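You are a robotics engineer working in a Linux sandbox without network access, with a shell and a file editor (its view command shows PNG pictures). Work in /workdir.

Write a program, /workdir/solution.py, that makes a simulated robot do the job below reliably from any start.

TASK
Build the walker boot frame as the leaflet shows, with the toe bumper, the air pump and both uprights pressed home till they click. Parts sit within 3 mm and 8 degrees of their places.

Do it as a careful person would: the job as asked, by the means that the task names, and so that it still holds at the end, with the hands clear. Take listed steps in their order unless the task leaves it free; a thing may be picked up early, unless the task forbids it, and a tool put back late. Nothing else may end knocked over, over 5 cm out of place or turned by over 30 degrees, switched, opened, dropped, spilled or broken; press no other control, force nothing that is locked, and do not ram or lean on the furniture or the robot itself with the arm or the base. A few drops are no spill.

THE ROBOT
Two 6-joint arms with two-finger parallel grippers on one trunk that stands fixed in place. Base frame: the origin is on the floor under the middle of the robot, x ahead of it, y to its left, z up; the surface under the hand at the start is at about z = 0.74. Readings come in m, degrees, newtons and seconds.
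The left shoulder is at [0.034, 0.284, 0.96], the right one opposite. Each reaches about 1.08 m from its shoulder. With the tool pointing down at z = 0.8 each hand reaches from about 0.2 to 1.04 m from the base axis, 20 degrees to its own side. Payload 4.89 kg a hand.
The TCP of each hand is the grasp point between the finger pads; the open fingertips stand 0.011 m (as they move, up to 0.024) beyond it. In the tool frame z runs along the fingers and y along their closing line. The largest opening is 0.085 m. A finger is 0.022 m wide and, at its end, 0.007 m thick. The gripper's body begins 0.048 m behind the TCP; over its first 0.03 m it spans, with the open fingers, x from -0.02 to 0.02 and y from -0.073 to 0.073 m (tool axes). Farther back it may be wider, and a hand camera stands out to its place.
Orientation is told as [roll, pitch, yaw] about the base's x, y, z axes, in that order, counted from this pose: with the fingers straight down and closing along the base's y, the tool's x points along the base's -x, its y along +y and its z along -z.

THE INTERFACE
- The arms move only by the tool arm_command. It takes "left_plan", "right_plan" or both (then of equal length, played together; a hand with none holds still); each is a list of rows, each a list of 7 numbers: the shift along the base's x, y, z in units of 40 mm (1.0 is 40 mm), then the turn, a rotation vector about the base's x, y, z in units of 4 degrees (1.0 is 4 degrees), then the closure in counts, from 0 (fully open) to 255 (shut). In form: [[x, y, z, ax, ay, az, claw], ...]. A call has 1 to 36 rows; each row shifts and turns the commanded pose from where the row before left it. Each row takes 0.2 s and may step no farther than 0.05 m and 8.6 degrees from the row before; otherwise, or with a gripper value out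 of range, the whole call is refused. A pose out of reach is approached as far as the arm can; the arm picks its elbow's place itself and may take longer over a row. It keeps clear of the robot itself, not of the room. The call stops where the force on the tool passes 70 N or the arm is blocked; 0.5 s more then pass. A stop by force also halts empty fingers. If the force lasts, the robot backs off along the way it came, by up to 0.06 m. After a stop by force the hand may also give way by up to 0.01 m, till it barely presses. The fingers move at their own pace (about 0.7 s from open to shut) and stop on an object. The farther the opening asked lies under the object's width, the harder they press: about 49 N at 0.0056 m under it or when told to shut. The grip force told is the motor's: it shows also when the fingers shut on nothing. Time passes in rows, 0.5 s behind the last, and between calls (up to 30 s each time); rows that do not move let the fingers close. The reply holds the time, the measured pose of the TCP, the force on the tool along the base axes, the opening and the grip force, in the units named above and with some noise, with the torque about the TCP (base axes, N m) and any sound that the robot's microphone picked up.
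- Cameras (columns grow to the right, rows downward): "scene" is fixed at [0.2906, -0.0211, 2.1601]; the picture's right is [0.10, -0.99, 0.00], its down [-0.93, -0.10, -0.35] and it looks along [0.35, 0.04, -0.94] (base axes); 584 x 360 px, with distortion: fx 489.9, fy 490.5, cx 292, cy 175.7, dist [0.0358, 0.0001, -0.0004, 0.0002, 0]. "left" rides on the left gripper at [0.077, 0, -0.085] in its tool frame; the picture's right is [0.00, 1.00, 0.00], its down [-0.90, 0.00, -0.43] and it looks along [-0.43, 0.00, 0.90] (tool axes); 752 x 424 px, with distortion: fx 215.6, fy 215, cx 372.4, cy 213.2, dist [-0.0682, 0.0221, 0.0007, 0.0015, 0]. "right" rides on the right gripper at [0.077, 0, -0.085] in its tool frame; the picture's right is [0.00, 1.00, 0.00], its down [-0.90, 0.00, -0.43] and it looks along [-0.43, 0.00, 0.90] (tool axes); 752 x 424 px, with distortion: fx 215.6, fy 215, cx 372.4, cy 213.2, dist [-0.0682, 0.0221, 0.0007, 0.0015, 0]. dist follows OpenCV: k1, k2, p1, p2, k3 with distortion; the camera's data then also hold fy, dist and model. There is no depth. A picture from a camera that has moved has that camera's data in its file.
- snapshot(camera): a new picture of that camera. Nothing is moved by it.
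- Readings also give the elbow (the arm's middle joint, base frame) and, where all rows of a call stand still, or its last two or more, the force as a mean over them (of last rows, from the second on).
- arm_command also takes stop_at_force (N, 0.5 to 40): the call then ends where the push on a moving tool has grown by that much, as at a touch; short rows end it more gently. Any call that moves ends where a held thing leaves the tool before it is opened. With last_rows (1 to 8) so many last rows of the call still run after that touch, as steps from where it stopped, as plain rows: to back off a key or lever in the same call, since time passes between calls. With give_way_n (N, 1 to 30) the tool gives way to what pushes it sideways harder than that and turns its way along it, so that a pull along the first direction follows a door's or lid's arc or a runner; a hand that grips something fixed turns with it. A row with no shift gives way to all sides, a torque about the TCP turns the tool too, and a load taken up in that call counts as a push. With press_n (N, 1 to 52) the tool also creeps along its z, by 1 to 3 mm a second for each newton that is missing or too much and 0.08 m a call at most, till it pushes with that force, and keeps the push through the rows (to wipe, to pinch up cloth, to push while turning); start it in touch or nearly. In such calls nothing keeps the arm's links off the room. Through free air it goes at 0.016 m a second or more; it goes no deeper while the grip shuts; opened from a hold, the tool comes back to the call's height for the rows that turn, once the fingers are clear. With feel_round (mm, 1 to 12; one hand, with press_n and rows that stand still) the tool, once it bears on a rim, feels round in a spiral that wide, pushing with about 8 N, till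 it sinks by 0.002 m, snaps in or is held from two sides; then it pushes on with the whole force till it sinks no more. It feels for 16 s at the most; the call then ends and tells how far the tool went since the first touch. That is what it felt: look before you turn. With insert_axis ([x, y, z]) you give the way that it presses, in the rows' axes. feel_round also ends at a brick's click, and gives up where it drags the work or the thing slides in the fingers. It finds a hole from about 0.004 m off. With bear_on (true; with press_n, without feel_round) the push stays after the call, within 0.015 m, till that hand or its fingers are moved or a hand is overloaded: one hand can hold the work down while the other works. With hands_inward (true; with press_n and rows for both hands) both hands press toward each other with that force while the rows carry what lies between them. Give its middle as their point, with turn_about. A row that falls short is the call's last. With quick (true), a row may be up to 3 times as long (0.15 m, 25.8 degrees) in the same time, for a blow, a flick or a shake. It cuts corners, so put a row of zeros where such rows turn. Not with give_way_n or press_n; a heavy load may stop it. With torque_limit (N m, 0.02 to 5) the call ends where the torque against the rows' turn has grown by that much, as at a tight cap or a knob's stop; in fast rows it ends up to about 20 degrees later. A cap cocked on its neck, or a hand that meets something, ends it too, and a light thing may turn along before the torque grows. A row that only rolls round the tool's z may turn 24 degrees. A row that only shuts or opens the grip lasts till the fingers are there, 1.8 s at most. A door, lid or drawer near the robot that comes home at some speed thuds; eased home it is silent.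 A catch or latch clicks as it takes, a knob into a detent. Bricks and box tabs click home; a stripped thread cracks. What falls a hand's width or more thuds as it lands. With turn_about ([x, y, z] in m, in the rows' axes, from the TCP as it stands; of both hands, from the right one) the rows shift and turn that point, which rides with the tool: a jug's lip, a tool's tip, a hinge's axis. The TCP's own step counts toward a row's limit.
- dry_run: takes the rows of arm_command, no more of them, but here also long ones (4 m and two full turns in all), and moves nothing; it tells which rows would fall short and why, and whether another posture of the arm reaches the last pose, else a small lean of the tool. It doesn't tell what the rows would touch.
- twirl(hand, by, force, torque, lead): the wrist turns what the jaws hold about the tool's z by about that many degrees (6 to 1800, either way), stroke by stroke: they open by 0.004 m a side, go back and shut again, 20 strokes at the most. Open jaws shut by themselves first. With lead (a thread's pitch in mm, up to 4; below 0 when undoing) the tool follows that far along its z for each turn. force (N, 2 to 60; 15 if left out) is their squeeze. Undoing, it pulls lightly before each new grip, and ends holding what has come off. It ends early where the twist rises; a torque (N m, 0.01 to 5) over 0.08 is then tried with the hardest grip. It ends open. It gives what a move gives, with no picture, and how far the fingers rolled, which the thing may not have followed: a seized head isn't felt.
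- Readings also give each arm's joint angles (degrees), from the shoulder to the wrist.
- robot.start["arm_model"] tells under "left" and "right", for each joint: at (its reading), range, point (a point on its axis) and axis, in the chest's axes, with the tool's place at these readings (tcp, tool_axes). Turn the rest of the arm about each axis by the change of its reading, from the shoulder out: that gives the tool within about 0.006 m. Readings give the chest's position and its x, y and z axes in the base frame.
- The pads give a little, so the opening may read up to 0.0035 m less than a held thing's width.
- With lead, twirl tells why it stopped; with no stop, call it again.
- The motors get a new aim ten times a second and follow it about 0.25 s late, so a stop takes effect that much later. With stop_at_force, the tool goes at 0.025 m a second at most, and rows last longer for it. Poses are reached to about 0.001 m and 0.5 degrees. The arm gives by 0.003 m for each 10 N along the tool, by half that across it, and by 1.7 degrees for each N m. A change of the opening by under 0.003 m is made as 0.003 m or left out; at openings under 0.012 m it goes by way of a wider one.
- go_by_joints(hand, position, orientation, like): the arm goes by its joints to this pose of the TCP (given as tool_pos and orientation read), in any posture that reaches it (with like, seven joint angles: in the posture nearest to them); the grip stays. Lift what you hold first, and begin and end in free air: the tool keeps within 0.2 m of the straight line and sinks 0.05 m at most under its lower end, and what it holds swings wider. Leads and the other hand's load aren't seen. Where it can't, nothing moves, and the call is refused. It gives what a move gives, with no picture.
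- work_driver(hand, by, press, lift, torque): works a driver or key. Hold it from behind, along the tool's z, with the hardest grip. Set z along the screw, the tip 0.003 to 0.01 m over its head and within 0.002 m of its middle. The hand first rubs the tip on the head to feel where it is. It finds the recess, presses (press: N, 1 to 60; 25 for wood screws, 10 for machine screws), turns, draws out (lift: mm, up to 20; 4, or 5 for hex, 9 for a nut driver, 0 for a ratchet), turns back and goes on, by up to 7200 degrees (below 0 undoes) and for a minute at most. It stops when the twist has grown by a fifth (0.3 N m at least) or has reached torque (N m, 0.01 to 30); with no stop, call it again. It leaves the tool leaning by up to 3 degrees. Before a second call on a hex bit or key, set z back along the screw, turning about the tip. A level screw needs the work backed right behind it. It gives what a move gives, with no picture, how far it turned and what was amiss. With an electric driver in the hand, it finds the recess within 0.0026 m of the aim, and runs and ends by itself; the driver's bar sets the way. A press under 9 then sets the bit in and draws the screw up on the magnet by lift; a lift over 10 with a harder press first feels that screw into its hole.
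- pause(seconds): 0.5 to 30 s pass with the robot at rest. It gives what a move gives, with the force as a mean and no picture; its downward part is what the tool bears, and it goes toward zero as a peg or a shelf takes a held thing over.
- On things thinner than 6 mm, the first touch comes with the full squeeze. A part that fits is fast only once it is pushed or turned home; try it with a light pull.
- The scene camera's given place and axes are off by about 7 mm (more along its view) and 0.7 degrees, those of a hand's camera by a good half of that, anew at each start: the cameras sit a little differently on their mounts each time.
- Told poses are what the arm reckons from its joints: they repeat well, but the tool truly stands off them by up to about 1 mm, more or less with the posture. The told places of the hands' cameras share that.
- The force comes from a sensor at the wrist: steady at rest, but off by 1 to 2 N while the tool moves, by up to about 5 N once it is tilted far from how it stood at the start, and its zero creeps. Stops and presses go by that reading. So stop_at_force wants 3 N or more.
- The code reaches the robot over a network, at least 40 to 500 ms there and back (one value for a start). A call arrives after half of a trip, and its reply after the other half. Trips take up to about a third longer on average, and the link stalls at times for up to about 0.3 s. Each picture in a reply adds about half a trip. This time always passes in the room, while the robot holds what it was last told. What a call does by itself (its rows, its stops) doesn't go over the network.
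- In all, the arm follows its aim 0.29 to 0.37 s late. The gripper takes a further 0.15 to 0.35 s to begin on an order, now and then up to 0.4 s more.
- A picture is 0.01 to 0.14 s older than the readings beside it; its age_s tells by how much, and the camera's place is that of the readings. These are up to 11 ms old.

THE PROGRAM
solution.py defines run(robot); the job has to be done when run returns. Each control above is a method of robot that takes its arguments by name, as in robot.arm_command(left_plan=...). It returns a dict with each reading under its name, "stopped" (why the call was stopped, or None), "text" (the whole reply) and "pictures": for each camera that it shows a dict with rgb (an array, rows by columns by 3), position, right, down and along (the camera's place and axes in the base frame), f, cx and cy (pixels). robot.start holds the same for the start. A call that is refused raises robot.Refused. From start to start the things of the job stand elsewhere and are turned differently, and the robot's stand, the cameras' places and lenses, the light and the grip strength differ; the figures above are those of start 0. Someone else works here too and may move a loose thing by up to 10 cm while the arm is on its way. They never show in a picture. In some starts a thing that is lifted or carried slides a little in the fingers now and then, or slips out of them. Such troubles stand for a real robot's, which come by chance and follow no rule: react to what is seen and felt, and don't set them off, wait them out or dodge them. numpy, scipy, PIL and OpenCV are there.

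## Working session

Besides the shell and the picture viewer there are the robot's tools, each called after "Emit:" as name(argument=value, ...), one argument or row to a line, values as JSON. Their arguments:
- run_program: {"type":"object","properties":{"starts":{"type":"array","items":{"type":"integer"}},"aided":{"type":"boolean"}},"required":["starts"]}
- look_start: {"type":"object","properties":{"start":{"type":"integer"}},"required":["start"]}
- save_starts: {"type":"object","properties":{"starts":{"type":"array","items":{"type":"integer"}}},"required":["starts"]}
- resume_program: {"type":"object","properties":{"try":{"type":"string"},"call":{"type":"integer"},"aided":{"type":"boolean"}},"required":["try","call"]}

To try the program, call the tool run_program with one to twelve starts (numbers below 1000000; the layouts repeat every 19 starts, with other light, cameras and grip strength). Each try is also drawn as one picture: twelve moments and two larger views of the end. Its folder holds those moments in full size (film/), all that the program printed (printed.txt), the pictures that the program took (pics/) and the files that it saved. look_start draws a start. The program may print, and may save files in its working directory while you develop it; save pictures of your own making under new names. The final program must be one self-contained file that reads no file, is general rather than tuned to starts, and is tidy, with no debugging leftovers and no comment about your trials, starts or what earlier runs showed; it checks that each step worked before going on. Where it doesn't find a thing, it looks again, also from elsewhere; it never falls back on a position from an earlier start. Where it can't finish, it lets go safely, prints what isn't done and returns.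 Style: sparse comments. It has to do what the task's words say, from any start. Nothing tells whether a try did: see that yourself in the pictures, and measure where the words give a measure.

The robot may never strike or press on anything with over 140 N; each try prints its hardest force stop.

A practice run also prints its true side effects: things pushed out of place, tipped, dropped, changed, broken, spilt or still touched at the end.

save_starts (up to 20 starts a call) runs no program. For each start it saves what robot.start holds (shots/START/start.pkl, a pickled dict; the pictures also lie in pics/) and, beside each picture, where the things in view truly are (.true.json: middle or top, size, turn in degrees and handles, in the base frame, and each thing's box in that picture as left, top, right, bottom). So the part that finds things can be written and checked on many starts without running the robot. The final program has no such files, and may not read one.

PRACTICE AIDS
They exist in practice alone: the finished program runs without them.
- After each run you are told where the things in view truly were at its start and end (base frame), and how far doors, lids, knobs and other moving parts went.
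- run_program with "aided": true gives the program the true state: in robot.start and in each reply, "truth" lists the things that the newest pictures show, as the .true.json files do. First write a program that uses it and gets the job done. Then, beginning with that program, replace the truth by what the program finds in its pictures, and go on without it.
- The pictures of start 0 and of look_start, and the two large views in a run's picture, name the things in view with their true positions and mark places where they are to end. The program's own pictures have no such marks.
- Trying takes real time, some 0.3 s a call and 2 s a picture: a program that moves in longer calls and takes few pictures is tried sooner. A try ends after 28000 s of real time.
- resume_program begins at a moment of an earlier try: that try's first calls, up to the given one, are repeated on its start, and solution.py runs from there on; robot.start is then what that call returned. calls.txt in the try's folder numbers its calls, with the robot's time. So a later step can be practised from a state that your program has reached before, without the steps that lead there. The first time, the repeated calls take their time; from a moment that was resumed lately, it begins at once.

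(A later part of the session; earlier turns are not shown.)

View /workdir/v/a.png

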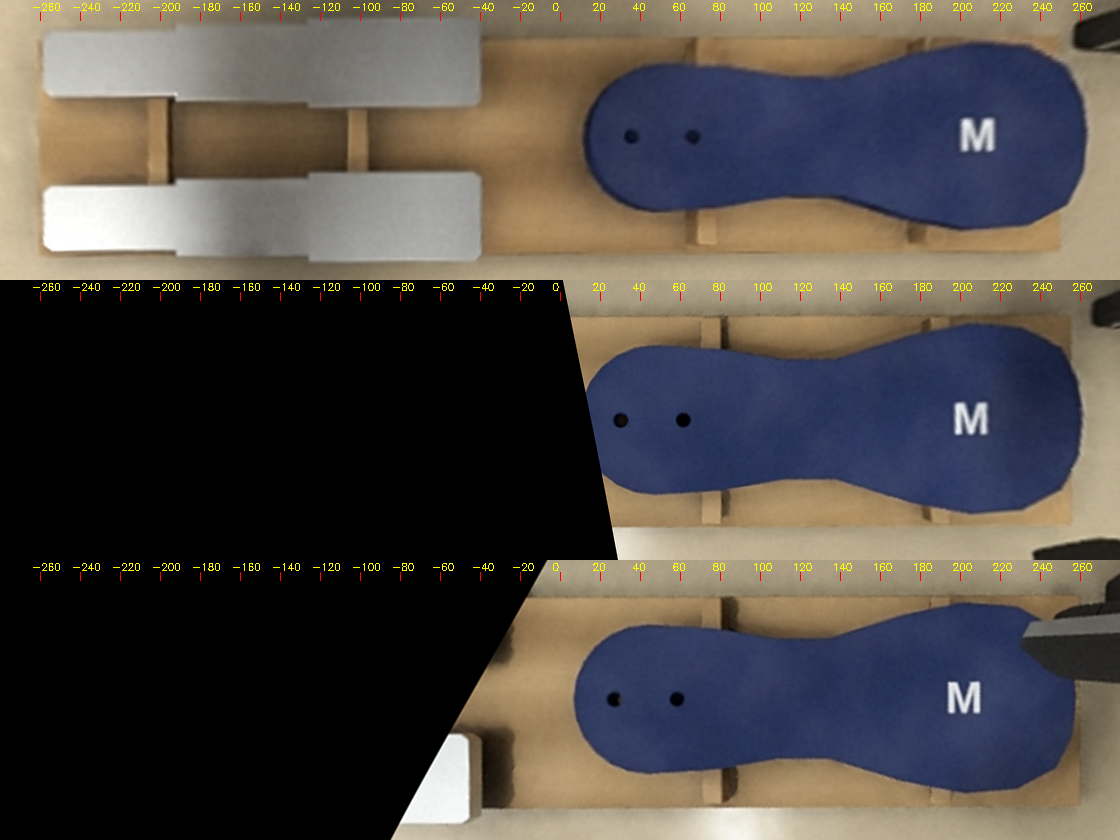

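```bash
cd /workdir && ls && cat build.sh && cat src/a_geom.py && cat src/b_shapes.py
```

```text
V.pkl
__pycache__
body.py
build.sh
c1.py
cal0.py
cal1.py
cal2.py
d1.py
d2.py
d3.py
dev.py
dl.py
dv_survey.py
efit.py
f1.py
f2.py
helpers.py
kin.py
lens0.pkl
lens1.pkl
lib.py
mont.py
pics
plan1.py
r1.py
r2.py
runs
shots
show.py
solution.py
src
start0
t1.py
tab.py
tab2.py
v
xlib.py
#!/bin/bash
# usage: build.sh [tail.py]
cd /workdir; cat src/[a-z]_*.py > lib.py; cat lib.py $@ > solution.py; python -m py_compile solution.py
"""Builds the walker boot frame in the leaflet's order. Lengths are in mm, angles in degrees."""
import itertools

import cv2
import numpy as np
from scipy.spatial.transform import Rotation

TABLE = 740.0
X, Y, Z = np.eye(3)
inv = np.linalg.inv
norm = np.linalg.norm


class Trouble(Exception):
    """A step did not work."""


# ---------------------------------------------------------------- geometry

def unit(v):
    return v / (norm(v, axis=-1, keepdims=True) + 1e-12)


def frame(axes=np.eye(3), origin=(0, 0, 0)):
    pose = np.eye(4)
    pose[:3, :3], pose[:3, 3] = axes, origin
    return pose


def shift(x=0.0, y=0.0, z=0.0):
    return frame(origin=(x, y, z))


def turn(axis, degrees=1.0):
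    return frame(Rotation.from_rotvec(np.multiply(axis, degrees), degrees=True).as_matrix())


def carry(pose, points):
    return np.asarray(points) @ pose[:3, :3].T + pose[:3, 3]


def nudged(pose, by):
    """The pose shifted by by[:3] and turned by by[3:] in its own axes."""
    return pose @ shift(*by[:3]) @ turn(by[3:])


def stride(a, b):
    """Shift and rotation vector from pose a to pose b, in the base's axes."""
    spin = Rotation.from_matrix(b[:3, :3] @ a[:3, :3].T).as_rotvec(degrees=True)
    return np.r_[b[:3, 3] - a[:3, 3], spin]


def stepped(pose, by):
    """The pose shifted by by[:3] and turned by by[3:] in the base's axes."""
    return frame(turn(by[3:])[:3, :3] @ pose[:3, :3], pose[:3, 3] + by[:3])


def apart(a, b):
    by = stride(a, b)
    return norm(by[:3]), norm(by[3:])


def heading(direction):
    return np.degrees(np.arctan2(direction[1], direction[0]))


def hand_pose(at, side, lean=0.0):
    """Fingers down, the camera toward the heading 'side', the wrist leaning toward the camera."""
    return shift(*at) @ turn(Z, side) @ turn(Y, lean) @ np.diag([1.0, -1.0, -1.0, 1.0])


def box(x, y, z):
    """A box as the matrix that maps the cube from -1 to 1 onto it."""
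    ends = np.array([x, y, z], float)
    return frame(np.diag(abs(ends[:, 1] - ends[:, 0]) / 2), ends.mean(1))


def bar(a, b, half, beyond=0.0):
    along = unit(np.subtract(b, a))
    across = unit(np.cross(along, Z if abs(along[2]) < 0.9 else X))
    length = norm(np.subtract(b, a)) / 2 + beyond
    return frame(np.c_[along * length, across * half, np.cross(along, across) * half], np.add(a, b) / 2)


def gap(first, second, most=60.0):
    """A lower bound on the distance between two sets of boxes; below zero where they overlap."""
    spans = [abs(boxes[:, :3, :3]).sum(2) for boxes in (first, second)]
    rough = abs(first[:, None, :3, 3] - second[None, :, :3, 3]) - spans[0][:, None] - spans[1][None]
    i, j = np.nonzero(rough.max(2) < most)
    if not len(i):
        return most
    a, b = first[i, :3, :3].swapaxes(1, 2), second[j, :3, :3].swapaxes(1, 2)
    axes = unit(np.concatenate([a, b, np.cross(a[:, :, None], b[:, None]).reshape(-1, 9, 3)], 1))
    sizes = abs(axes @ np.concatenate([a, b], 1).swapaxes(1, 2)).sum(2)
    offsets = abs(axes @ (first[i, :3, 3] - second[j, :3, 3])[..., None])[..., 0]
    return min(most, np.where(sizes > 1e-3, offsets - sizes, -np.inf).max(1).min())


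def hidden(eye, points, boxes, slack=2.0):
    """Which points lie more than 'slack' behind the surface of a box, seen from the eye."""
    into = inv(boxes)
    start = (into[:, :3, :3] @ eye + into[:, :3, 3])[:, None]
    rays = (points - eye) @ into[:, :3, :3].swapaxes(1, 2) + 1e-12
    low, high = (-1 - start) / rays, (1 - start) / rays
    enter, leave = np.minimum(low, high).max(2), np.maximum(low, high).min(2)
    return ((enter < leave) & (leave > 0) & (enter < 1 - slack / norm(points - eye, axis=1))).any(0)


# ---------------------------------------------------------------- the parts

def mirrored(half):
    """A closed outline from its half on the +y side, given from +x to -x."""
    half = np.array(half, float)
    return np.vstack([half, (half[half[:, 1] > 1e-6] * [1, -1, 1][:half.shape[1]])[::-1]])


def arc(x, radius, start=0, end=360, count=20):
    angles = np.radians(np.linspace(start, end, count, endpoint=end - start < 360))
    return np.c_[x + radius * np.cos(angles), radius * np.sin(angles)]


def oblong(a, b, cut=0.0, at=(0, 0)):
    half = [(a, b - cut), (a - cut, b), (cut - a, b), (-a, b - cut)] if cut else [(a, b), (-a, b)]
    return mirrored(half) + at


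def ring(outline, z):
    return np.c_[outline, np.broadcast_to(z, len(outline))]


def prism(outline, bottom, top):
    return np.array([ring(outline, bottom), ring(outline, top)])


def samples(a, b, first, second, widths, spacing):
    """Points along an edge: place, direction, both faces' normals, both faces' widths."""
    count = max(1, round(norm(b - a) / spacing))
    places = a + (np.arange(count)[:, None] + 0.5) / count * (b - a)
    return np.c_[places, np.tile(np.r_[unit(b - a), first, second, widths], (count, 1))]


def edges(rings, spacing=3.0, foot=True, sides=True):
    """The edges of a solid that is given as stacked outlines."""
    ahead = np.roll(rings, -1, 1)
    rise = np.diff(rings + ahead, axis=0) / 2
    flat = np.ones((1, rings.shape[1], 1))
    normals = np.concatenate([flat * -Z, unit(np.cross((ahead - rings)[:-1], rise)), flat * Z])
    widths = np.concatenate([flat[..., 0] * 50, norm(rise, axis=2), flat[..., 0] * 50])
    lengths = norm(ahead - rings, axis=2)
    found = []
    for j, i in np.ndindex(rings.shape[:2]):
        if j or foot:
            found.append(samples(rings[j, i], ahead[j, i], *normals[j:j + 2, i], widths[j:j + 2, i], spacing))
        if j and sides:
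            found.append(samples(rings[j - 1, i], rings[j, i], *normals[j, [i - 1, i]],
                                 lengths[j, [i - 1, i]], spacing))
    return np.vstack(found)


def marks(outline, z, spacing=3.0, closed=True):
    """Edges that show whenever the top does, such as a hole's rim."""
    points = ring(outline, z)
    pairs = list(zip(points, np.roll(points, -1, 0)))
    return np.vstack([samples(a, b, Z, Z, (0, 0), spacing) for a, b in pairs[:None if closed else -1]])


class Shape:
    """A kind of part: its colour, its solids, the edges it shows and the boxes it fills."""

    def __init__(self, colour, solids, extra=(), lines=None, boxes=None, repeat=360):
        self.colour, self.solids, self.repeat = colour, solids, repeat
        self.edges = np.vstack([*(map(edges, solids) if lines is None else lines), *extra])
        bounds = [box(*zip(solid.min((0, 1)), solid.max((0, 1)))) for solid in solids]
        self.boxes = np.array(bounds if boxes is None else boxes)
        self.points = np.vstack([solid.reshape(-1, 3) for solid in solids])
        self.middle = (self.points.min(0) + self.points.max(0)) / 2
        self.size = np.ptp(self.points, axis=0)


FLOOR, SOCKET_TOP, SOCKET_FOOT = 30.0, 95.0, 30.0
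SOCKET_X, SOCKET_Y = -47.0, 61.0
PEG_X, PEG_TOP = -94.85, 68.0
NIPPLE_X, NIPPLE_TOP, BOSS_TOP = -146.85, 72.0, 60.0
TONGUE_X, TONGUE_TOP = 143.1, 42.0


def shell_shape():
    side = [(116, 57.3, 46), (100, 57.9, 47.5), (75, 57.2, 49.8), (45, 55.7, 53), (15, 54.3, 55.9),
            (-15, 52.9, 60.2), (-45, 51.7, 64.2), (-75, 50.1, 68.6)]
    radii = np.array([50.4, 50.9, 51.4, 51.7, 51.9, 52.0])[:, None]
    outer = np.vstack([side, ring(arc(0, 1, 105, 180, 6) * radii - [75, 0], 70.3)])
    inner = outer - np.vstack([np.tile(5.1 * Y, (8, 1)), ring(arc(0, 5.1, 105, 180, 6), 0)])
    rim = np.vstack([mirrored(outer), mirrored(inner)[::-1]])
    wall = prism(rim[:, :2], FLOOR, rim[:, 2])
    toe = [(163.3, 0), (161.5, 20), (156, 34.5), (147, 45.5), (135, 52.5), (122, 56)]
    sole = prism(mirrored(np.vstack([toe, outer[:, :2]])), 8, FLOOR)
    sockets = [prism(oblong(29, 9.4, 2.5, (SOCKET_X, y)), 0, SOCKET_TOP) for y in (-SOCKET_Y, SOCKET_Y)]
    boss = prism(arc(-143.9, 19.8), 20, BOSS_TOP)
    pins = [prism(arc(x, 3), 34, 62) for x in (PEG_X, PEG_X + 30)] + [prism(arc(NIPPLE_X, 3.9), 61, 68)]
    lines = [edges(wall, 4, False, False), marks(arc(-143.9, 19.8, 50, 310, 20), BOSS_TOP, closed=False),
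             marks(np.vstack([np.array(toe[:0:-1]) * [1, -1], toe]), FLOOR, 4, False)]
    lines += [pin[abs(pin[:, 5]) > 0.9] for pin in map(edges, pins)]
    boxes = [box((-124, 150), (-50, 50), (0, FLOOR - 1)), box((-163, -127), (-18, 18), (20, BOSS_TOP - 1)),
             box((-127, -123), (-20, 20), (FLOOR, 69))]
    for s in (-1, 1):
        lines += [marks(oblong(22.6, 3.65, 0, (SOCKET_X, s * SOCKET_Y)), SOCKET_TOP),
                  marks(oblong(29, 9.4, 2.5, (SOCKET_X, s * SOCKET_Y)), SOCKET_TOP)]
        boxes += [box((-75.5, -18.5), (s * 52, s * 70), (0, SOCKET_TOP - 0.5)),
                  box((-18, 50), (s * 49, s * 54), (FLOOR, 52)), box((50, 116), (s * 52, s * 57), (FLOOR, 46)),
                  box((-108, -76), (s * 42, s * 47), (FLOOR, 68)), box((-121, -108), (s * 20, s * 38), (FLOOR, 68))]
    return Shape("grey", [sole, wall, boss, *sockets], lines=lines, boxes=boxes)


def peg_holes(z):
    return [marks(arc(x, 3.5, count=12), z) for x in (0, 30)]


def insole_shape():
    half = [(221.5, 0), (220.2, 17), (211.9, 34), (194, 43.4), (170, 46), (146, 41.9), (104, 29.3), (80, 28.6),
            (50, 33.7), *arc(16.1, 35.7, 90, 180, 8)]
    spans = [((-17, 60), 33), ((60, 125), 29), ((125, 219), 43)]
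    return Shape("navy", [prism(mirrored(half), 0, 8)], peg_holes(8),
                 boxes=[box(x, (-y, y), (0, 8)) for x, y in spans])


def wedge_shape(colour, end):
    half = [(end, 29, 1.5), (end - 26, 29, 9), *ring(arc(11.3, 29, 90, 180, 8), 9)]
    top = mirrored(half)
    return Shape(colour, [prism(top[:, :2], 0, top[:, 2])], peg_holes(9))


def upright_shape():
    half = [(215, 12.6), (211, 15.8), (150, 15.8), (150, 18.8), (85, 18.8), (85, 21.8), (4, 21.8), (0, 18.6)]
    spans = [((0, 85), 22), ((85, 150), 19), ((150, 215), 16)]
    return Shape("grey", [prism(mirrored(half), -2.8, 2.8)], boxes=[box(x, (-y, y), (-3, 3)) for x, y in spans])


def guide_shape(colour, length, slot):
    body = prism(oblong(length / 2 - 0.4, 7.8, 1.9), 0, 28)
    return Shape(colour, [body], [marks(oblong(slot / 2, 3.6), 28)], repeat=180)


def tip_shape():
    profile = [(0, 0), (0, 22), (0.3, 23), (1, 23.7), (2, 24)]
    rings = [ring(oblong(21.5 - inset, 7.6 - inset, 2.6), z) for inset, z in profile]
    return Shape("white", [np.array(rings)], repeat=180)


def bumper_shape():
    outline = mirrored([(16, 0), (14.3, 19.5), (8.5, 33.5), (-0.8, 44), (-15.5, 46.6)])
    rings = [ring(outline, 0), ring(outline, 22), ring(outline * [0.96, 0.985], 34), ring(outline * [0.88, 0.96], 36)]
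    return Shape("black", [np.array(rings)],
                 boxes=[box((-15.5, 15), (-25, 25), (0, 36)), box((-15.5, 5), (-46, 46), (0, 36))])


def pump_shape():
    slopes = np.radians(np.linspace(-25, 80, 8))
    profile = [(15.1, 0), *zip(18.6 * np.cos(slopes), 21.2 + 13.2 * np.sin(slopes))]
    solid = np.array([ring(arc(0, radius, count=24), z) for radius, z in profile])
    lines = edges(solid)
    return Shape("teal", [solid], lines=[lines[(lines[:, 2] < 0.1) | (lines[:, 2] > 16)]],
                 boxes=[box((-15, 15), (-15, 15), (0, 33.5))], repeat=1)


def board_shape():
    ribs = [box(x, (-54, 54), (8, 17.5)) for x in ((-215, -85), (75, 225))]
    return Shape("brown navy grey", [prism(oblong(265, 56), 0, 8)], boxes=[box((-265, 265), (-56, 56), (0, 8)), *ribs],
                 repeat=180)


def leaflet_shape():
    """Known by the foot of its leaning face."""
    foot = np.array([ring(oblong(210, 15), 0), ring(oblong(210, 1, 0, (0, 15)), 50)])
    card = shift(0, -15) @ turn(X, -30) @ box((-210, 210), (0, 60), (0, 306))
    lines = edges(foot, 6)
    return Shape("white", [foot], lines=[lines[(lines[:, 1] < -14.9) | (abs(lines[:, 5]) > 0.5)]], boxes=[card])
```

```bash
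cd /workdir && cat src/c_vision.py
```

```text
# ---------------------------------------------------------------- seeing

MOUNT = shift(77, 0, -84.5) @ turn(Y, -25.5) @ turn(Z, 90)
WORKTOP = np.array([[610, -560], [1140, 620]])

# Against the table's colour: log red/green, log blue/green, tolerance, least and most log brightness.
COLOURS = {
    "green": (-0.81, -0.37, 0.35, -3, 3), "yellow": (0.09, -0.95, 0.40, -3, 3), "red": (0.89, 0.10, 0.40, -3, 3),
    "teal": (-0.85, 0.18, 0.35, -3, 3), "navy": (-0.23, 0.62, 0.20, -3, -0.3), "blue": (-0.52, 0.68, 0.28, -3, 3),
    "brown": (0.15, -0.19, 0.13, -3, 3), "grey": (-0.09, 0.19, 0.13, -1.1, 3), "white": (-0.08, 0.14, 0.10, -0.15, 3),
    "black": (-0.06, 0.16, 0.22, -5, -0.72),
}


def viewpoint(target, distance, side, lean):
    """The tool's pose from which its camera sees the target clear of the fingers."""
    pose = hand_pose((0, 0, 0), side, lean)
    sight = carry(pose @ MOUNT, distance * unit(np.array([0, -0.2, 1])))
    return shift(*(target - sight)) @ pose


class Lens:
    """A camera's departures from its data (mount, focal length, centre, distortion) and its colour cast."""
    SPREAD = np.array([5, 5, 5, 0.5, 0.5, 0.5, 0.003, 0.7, 0.7, 0.003])

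    def __init__(self):
        self.errors = np.zeros(10)
        self.tints = []


class View:
    """A hand camera's picture with the geometry that goes with it."""

    def __init__(self, picture, lens, fingers):
        self.picture, self.lens = picture, lens
        self.rgb = cv2.GaussianBlur(picture["rgb"].astype(np.float32), (0, 0), 0.6)
        axes = Rotation.from_matrix(np.transpose([picture[key] for key in ("right", "down", "along")]))
        self.told = frame(axes.as_matrix(), np.multiply(picture["position"], 1000))
        self.tool = self.told @ inv(MOUNT)
        self.fingers = self.tool @ fingers
        self.tones = self.table_tones()

    @property
    def eye(self):
        return carry(self.told, self.lens.errors[:3])

    def project(self, points, errors=None):
        errors = self.lens.errors if errors is None else errors
        local = carry(inv(nudged(self.told, errors[:6])), points)
        x, y = (local[..., i] / np.maximum(local[..., 2], 1e-3) for i in (0, 1))
        k1, k2, p1, p2, _ = self.picture["dist"]
        r = x * x + y * y
        gain = 1 + r * (k1 + errors[9] + r * k2)
        flat = np.stack([x * gain + 2 * p1 * x * y + p2 * (r + 2 * x * x),
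                         y * gain + 2 * p2 * x * y + p1 * (r + 2 * y * y)], -1)
        focal = np.array([self.picture["f"], self.picture["fy"]]) * (1 + errors[6])
        centre = np.array([self.picture["cx"], self.picture["cy"]]) - 0.5
        return np.clip(flat * focal + centre + errors[7:9], -1e4, 1e4)

    def inside(self, pixels, margin):
        return ((pixels > margin) & (pixels < np.subtract(self.rgb.shape[1::-1], 1 + margin))).all(-1)

    def open_to(self, points, blockers=(), slack=2.0):
        """Which points the camera has a free sight of."""
        free = self.inside(self.project(points), 2)
        boxes = np.concatenate([self.fingers, np.reshape(blockers, (-1, 4, 4))])
        free[free] = ~hidden(self.eye, points[free], boxes, slack)
        return free

    def table_tones(self):
        """Each pixel's two hue figures and its brightness, counted from those of the table."""
        logs = np.log(self.rgb + 8)
        tones = np.dstack([logs[..., 0] - logs[..., 1], logs[..., 2] - logs[..., 1], logs.mean(2)])
        points = grid(WORKTOP + [[20, 80], [-40, -60]], 10, TABLE).reshape(-1, 3)
        column, row = self.project(points[self.open_to(points)]).astype(int).T
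        seen = tones[row, column]
        if len(seen) > 1500 or not self.lens.tints:
            counts, *bins = np.histogram2d(*seen[:, :2].T, 80, [[-0.4, 0.4], [-0.6, 0.2]])
            peak = np.unravel_index(cv2.GaussianBlur(counts, (0, 0), 1.5).argmax(), counts.shape)
            self.lens.tints.append([bins[i][peak[i]] + 0.005 for i in (0, 1)])
        tint = np.median(self.lens.tints[-9:], 0)
        table = seen[norm(seen[:, :2] - tint, axis=1) < 0.06, 2]
        return tones - np.float32([*tint, np.median(table) if len(table) > 20 else 5.0])

    def likeness(self, colour):
        """From -1 where a pixel is unlike the colour to 1 where it is like it."""
        red, blue, tolerance, least, most = COLOURS[colour]
        hue = 3 * (1 - np.hypot(self.tones[..., 0] - red, self.tones[..., 1] - blue) / tolerance)
        light = 8 * np.minimum(self.tones[..., 2] - least, most - self.tones[..., 2])
        return np.clip(np.minimum(hue, light), -1, 1)


def grid(corners, cell, z):
    xs, ys = (np.arange(corners[0][i], corners[1][i], cell) for i in (0, 1))
    return np.stack(np.meshgrid(xs, ys, [z], indexing="ij"), -1)[:, :, 0]


def trace(view, shape, pose, blockers, reach):
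    """The shape's visible edge points, the picture's edges near them, their normals and their weights."""
    points, axes = carry(pose, shape.edges[:, :3]), pose[:3, :3]
    first, second, widths = shape.edges[:, 6:9], shape.edges[:, 9:12], shape.edges[:, 12:]
    sight = view.eye - points
    scale = view.picture["f"] / norm(sight, axis=1)
    facing = np.stack([(side @ axes.T * unit(sight)).sum(1) for side in (first, second)], 1)
    crease = ((first * second).sum(1) < 0.6) & ((facing * widths).min(1) * scale > 3)
    shown = np.where(widths[:, 0] > 0, (facing.prod(1) <= 0) | crease, facing[:, 0] > 0.25)
    pixels = view.project(points)
    along = view.project(points + 0.1 * shape.edges[:, 3:6] @ axes.T) - pixels
    shown &= view.inside(pixels, reach + 4) & (norm(along, axis=1) > 0.03 * scale)
    own = pose @ shape.boxes if len(shape.solids) > 1 else np.empty((0, 4, 4))
    shown[shown] = view.open_to(points[shown], np.concatenate([blockers, own]))
    points, pixels, along = points[shown], pixels[shown], unit(along[shown])
    across = along[:, ::-1] * [1, -1]
    if not len(points):
        return points, pixels, across, np.zeros(0)
    offsets = np.arange(-reach - 1.5, reach + 1.6, 0.5)
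    lines = pixels[:, None] + across[:, None] * offsets[:, None]
    profile = np.mean([cv2.remap(view.rgb, np.float32(lines + k * along[:, None]), None, cv2.INTER_CUBIC)
                       for k in (-1, 0, 1)], 0)
    slope, offsets = norm(profile[:, 2:] - profile[:, :-2], axis=2), offsets[2:-2]
    before, here, after = slope[:, :-2], slope[:, 1:-1], slope[:, 2:]
    merit = ((here > before) & (here >= after)) * np.sqrt(here) * np.exp(-0.8 * (offsets / reach) ** 2)
    best = np.arange(len(points)), merit.argmax(1)
    before, here, after = before[best], here[best], after[best]
    found = offsets[best[1]] + np.clip(0.25 * (before - after) / np.minimum(before - 2 * here + after, -1e-6), -1, 1)
    weights = (merit[best] > 0) * here ** 2 / (here ** 2 + 36)
    return points, pixels + across * found[:, None], across, weights


class Fit:
    """A shape's pose, free to move about a pivot by about 'spread', and how well the pictures bear it out."""

    def __init__(self, shape, pose, spread, blockers, pivot=None):
        self.shape, self.first, self.spread, self.blockers = shape, pose, np.array(spread, float), blockers
        self.pivot = shift(*carry(pose, shape.middle)) if pivot is None else pivot
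        self.change = np.zeros(6)
        self.support, self.seen = 0.0, 0

    def motion(self, change):
        return nudged(self.pivot, change) @ inv(self.pivot)

    @property
    def pose(self):
        return self.motion(self.change) @ self.first


def adjust(fits, views, reaches=(5, 3, 1.5, 1.5), lens=None, guesses=None):
    """Moves the shapes onto the edges in the views; given a lens, corrects that as well.

    'guesses' holds a pose for each view, by which the first round finds its edges."""
    spread = np.concatenate([fit.spread for fit in fits] + [Lens.SPREAD] * bool(lens))
    for reach in reaches:
        traces = []
        for (k, fit), view in itertools.product(enumerate(fits), views):
            pose = guesses[view] if guesses else fit.pose
            points, *rest = trace(view, fit.shape, pose, fit.blockers, reach)
            traces.append((k, view, carry(fit.first @ inv(pose), points), *rest))
        widest, guesses = 20 if guesses else reach / 2, None

        def misses(values):
            moves = [fit.motion(values[6 * k:6 * k + 6]) for k, fit in enumerate(fits)]
            errors = values[-10:] if lens else None
            return np.concatenate([((view.project(carry(moves[k], points), errors) - pixels) * across).sum(1)
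                                   for k, view, points, pixels, across, _ in traces])

        values = np.concatenate([fit.change for fit in fits] + ([lens.errors] if lens else []))
        weights = np.concatenate([entry[-1] for entry in traces])
        owners = np.concatenate([np.full(len(entry[-1]), entry[0]) for entry in traces])
        miss = misses(values)
        slopes = np.array([misses(values + 0.01 * step) - miss for step in np.diag(spread)]).T * 100
        step = np.zeros(len(values))
        for width in np.geomspace(widest, max(0.3, reach / 6), 6):
            trust = 6 * weights / (1 + ((miss + slopes @ step) / width) ** 2)
            normal = slopes.T * trust @ slopes + np.eye(len(values))
            step = -np.linalg.solve(normal, slopes.T * trust @ miss + values / spread)
        values = values + step * spread
        close = weights * (abs(miss + slopes @ step) < 0.8)
        for k, fit in enumerate(fits):
            fit.change, fit.seen = values[6 * k:6 * k + 6], int((owners == k).sum())
            fit.support = close[owners == k].sum() / max(fit.seen, 1)
        if lens:
            lens.errors = values[-10:]
    return fits[0]


def stencil(view, shape, pose, centre, cell, radius):
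    """The shape as seen on a level plane round 'centre': positive within its outline, negative just outside."""
    mask = np.zeros((2 * radius + 1,) * 2, np.uint8)
    for solid in shape.solids:
        rays = carry(pose, solid) - view.eye
        flat = view.eye[:2] + rays[..., :2] * (centre[2] - view.eye[2]) / np.minimum(rays[..., 2:], -1)
        cells = np.int32(((flat - centre[:2]) / cell + radius)[..., ::-1] * 16)
        walls = np.stack([cells[:-1], np.roll(cells[:-1], 1, 1), np.roll(cells[1:], 1, 1), cells[1:]], 2)
        for face in (cells[0], cells[-1], *walls.reshape(-1, 4, 2)):
            cv2.fillPoly(mask, [face], 1, shift=4)
    border = cv2.dilate(mask, cv2.getStructuringElement(cv2.MORPH_ELLIPSE, (7, 7))) - mask
    inner = mask * 2.0 - cv2.erode(mask, np.ones((7, 7)))
    return np.float32(inner / max(inner.sum(), 1) - border / max(border.sum(), 1)) / 2


def spot(view, shape, rest, blockers, corners, count=3):
    """Likely poses, with their scores, of a shape that lies as in 'rest' but for its place and heading."""
    level = carry(rest, shape.middle)[2]
    length, width = np.sort(np.ptp(carry(rest, shape.points), axis=0)[:2])[::-1]
    cell = np.clip(length / 70, 1.2, 6)
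    radius = int((0.55 * length + 1.2 * np.ptp(carry(rest, shape.points)[:, 2])) / cell) + 5
    corners = np.clip(np.clip(corners, *WORKTOP), view.eye[:2] - 420, view.eye[:2] + 420)
    points = grid(corners + np.array([[-1], [1]]) * radius * cell, cell, level)
    rough = points[::3, ::3]
    free = view.open_to(rough.reshape(-1, 3), blockers).reshape(rough.shape[:2])
    likeness = np.max([view.likeness(colour) for colour in shape.colour.split()], 0)
    evidence = cv2.remap(likeness, np.float32(view.project(points)), None, cv2.INTER_LINEAR)
    evidence *= cv2.resize(np.float32(free), evidence.shape[::-1])
    near, wide = (cv2.GaussianBlur(evidence, (0, 0), share * width / cell) for share in (0.3, 0.9))
    peaks = np.where(near > -0.2, near - 0.7 * wide, 0)[radius:-radius, radius:-radius]

    def best_near(at, yaws, slack):
        low = np.maximum(np.subtract(at, slack), radius)
        high = np.minimum(np.add(at, slack + 1), np.subtract(evidence.shape, radius))
        window = evidence[low[0] - radius:high[0] + radius, low[1] - radius:high[1] + radius]
        results = []
        for yaw in yaws:
            kernel = stencil(view, shape, lying(points[at], yaw), points[at], cell, radius)
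            scores = cv2.matchTemplate(window, kernel, cv2.TM_CCORR)
            results.append((scores.max(), tuple(low + np.unravel_index(scores.argmax(), scores.shape)), yaw))
        return max(results)

    def lying(place, yaw):
        return shift(*place) @ turn(Z, yaw) @ shift(*-carry(rest, shape.middle)) @ rest

    found = []
    pitch = np.degrees(8 * cell / length)
    for _ in range(count):
        if not peaks.size or peaks.max() < 0.15:
            break
        peak = np.unravel_index(peaks.argmax(), peaks.shape)
        cv2.circle(peaks, (int(peak[1]), int(peak[0])), int(0.6 * length / cell), 0, -1)
        yaws = np.arange(0, shape.repeat, pitch)
        _, at, yaw = best_near(tuple(np.add(peak, radius)), yaws, int(0.45 * length / cell))
        for around in (yaw, yaw + 180)[:1 + (shape.repeat > 180)]:
            fine = around + np.linspace(-1.5, 1.5, 13) * pitch if len(yaws) > 1 else yaws
            score, place, exact = best_near(at, fine, 8)
            found.append((score, lying(points[place], exact)))
    return sorted(found, key=lambda entry: -entry[0])
```

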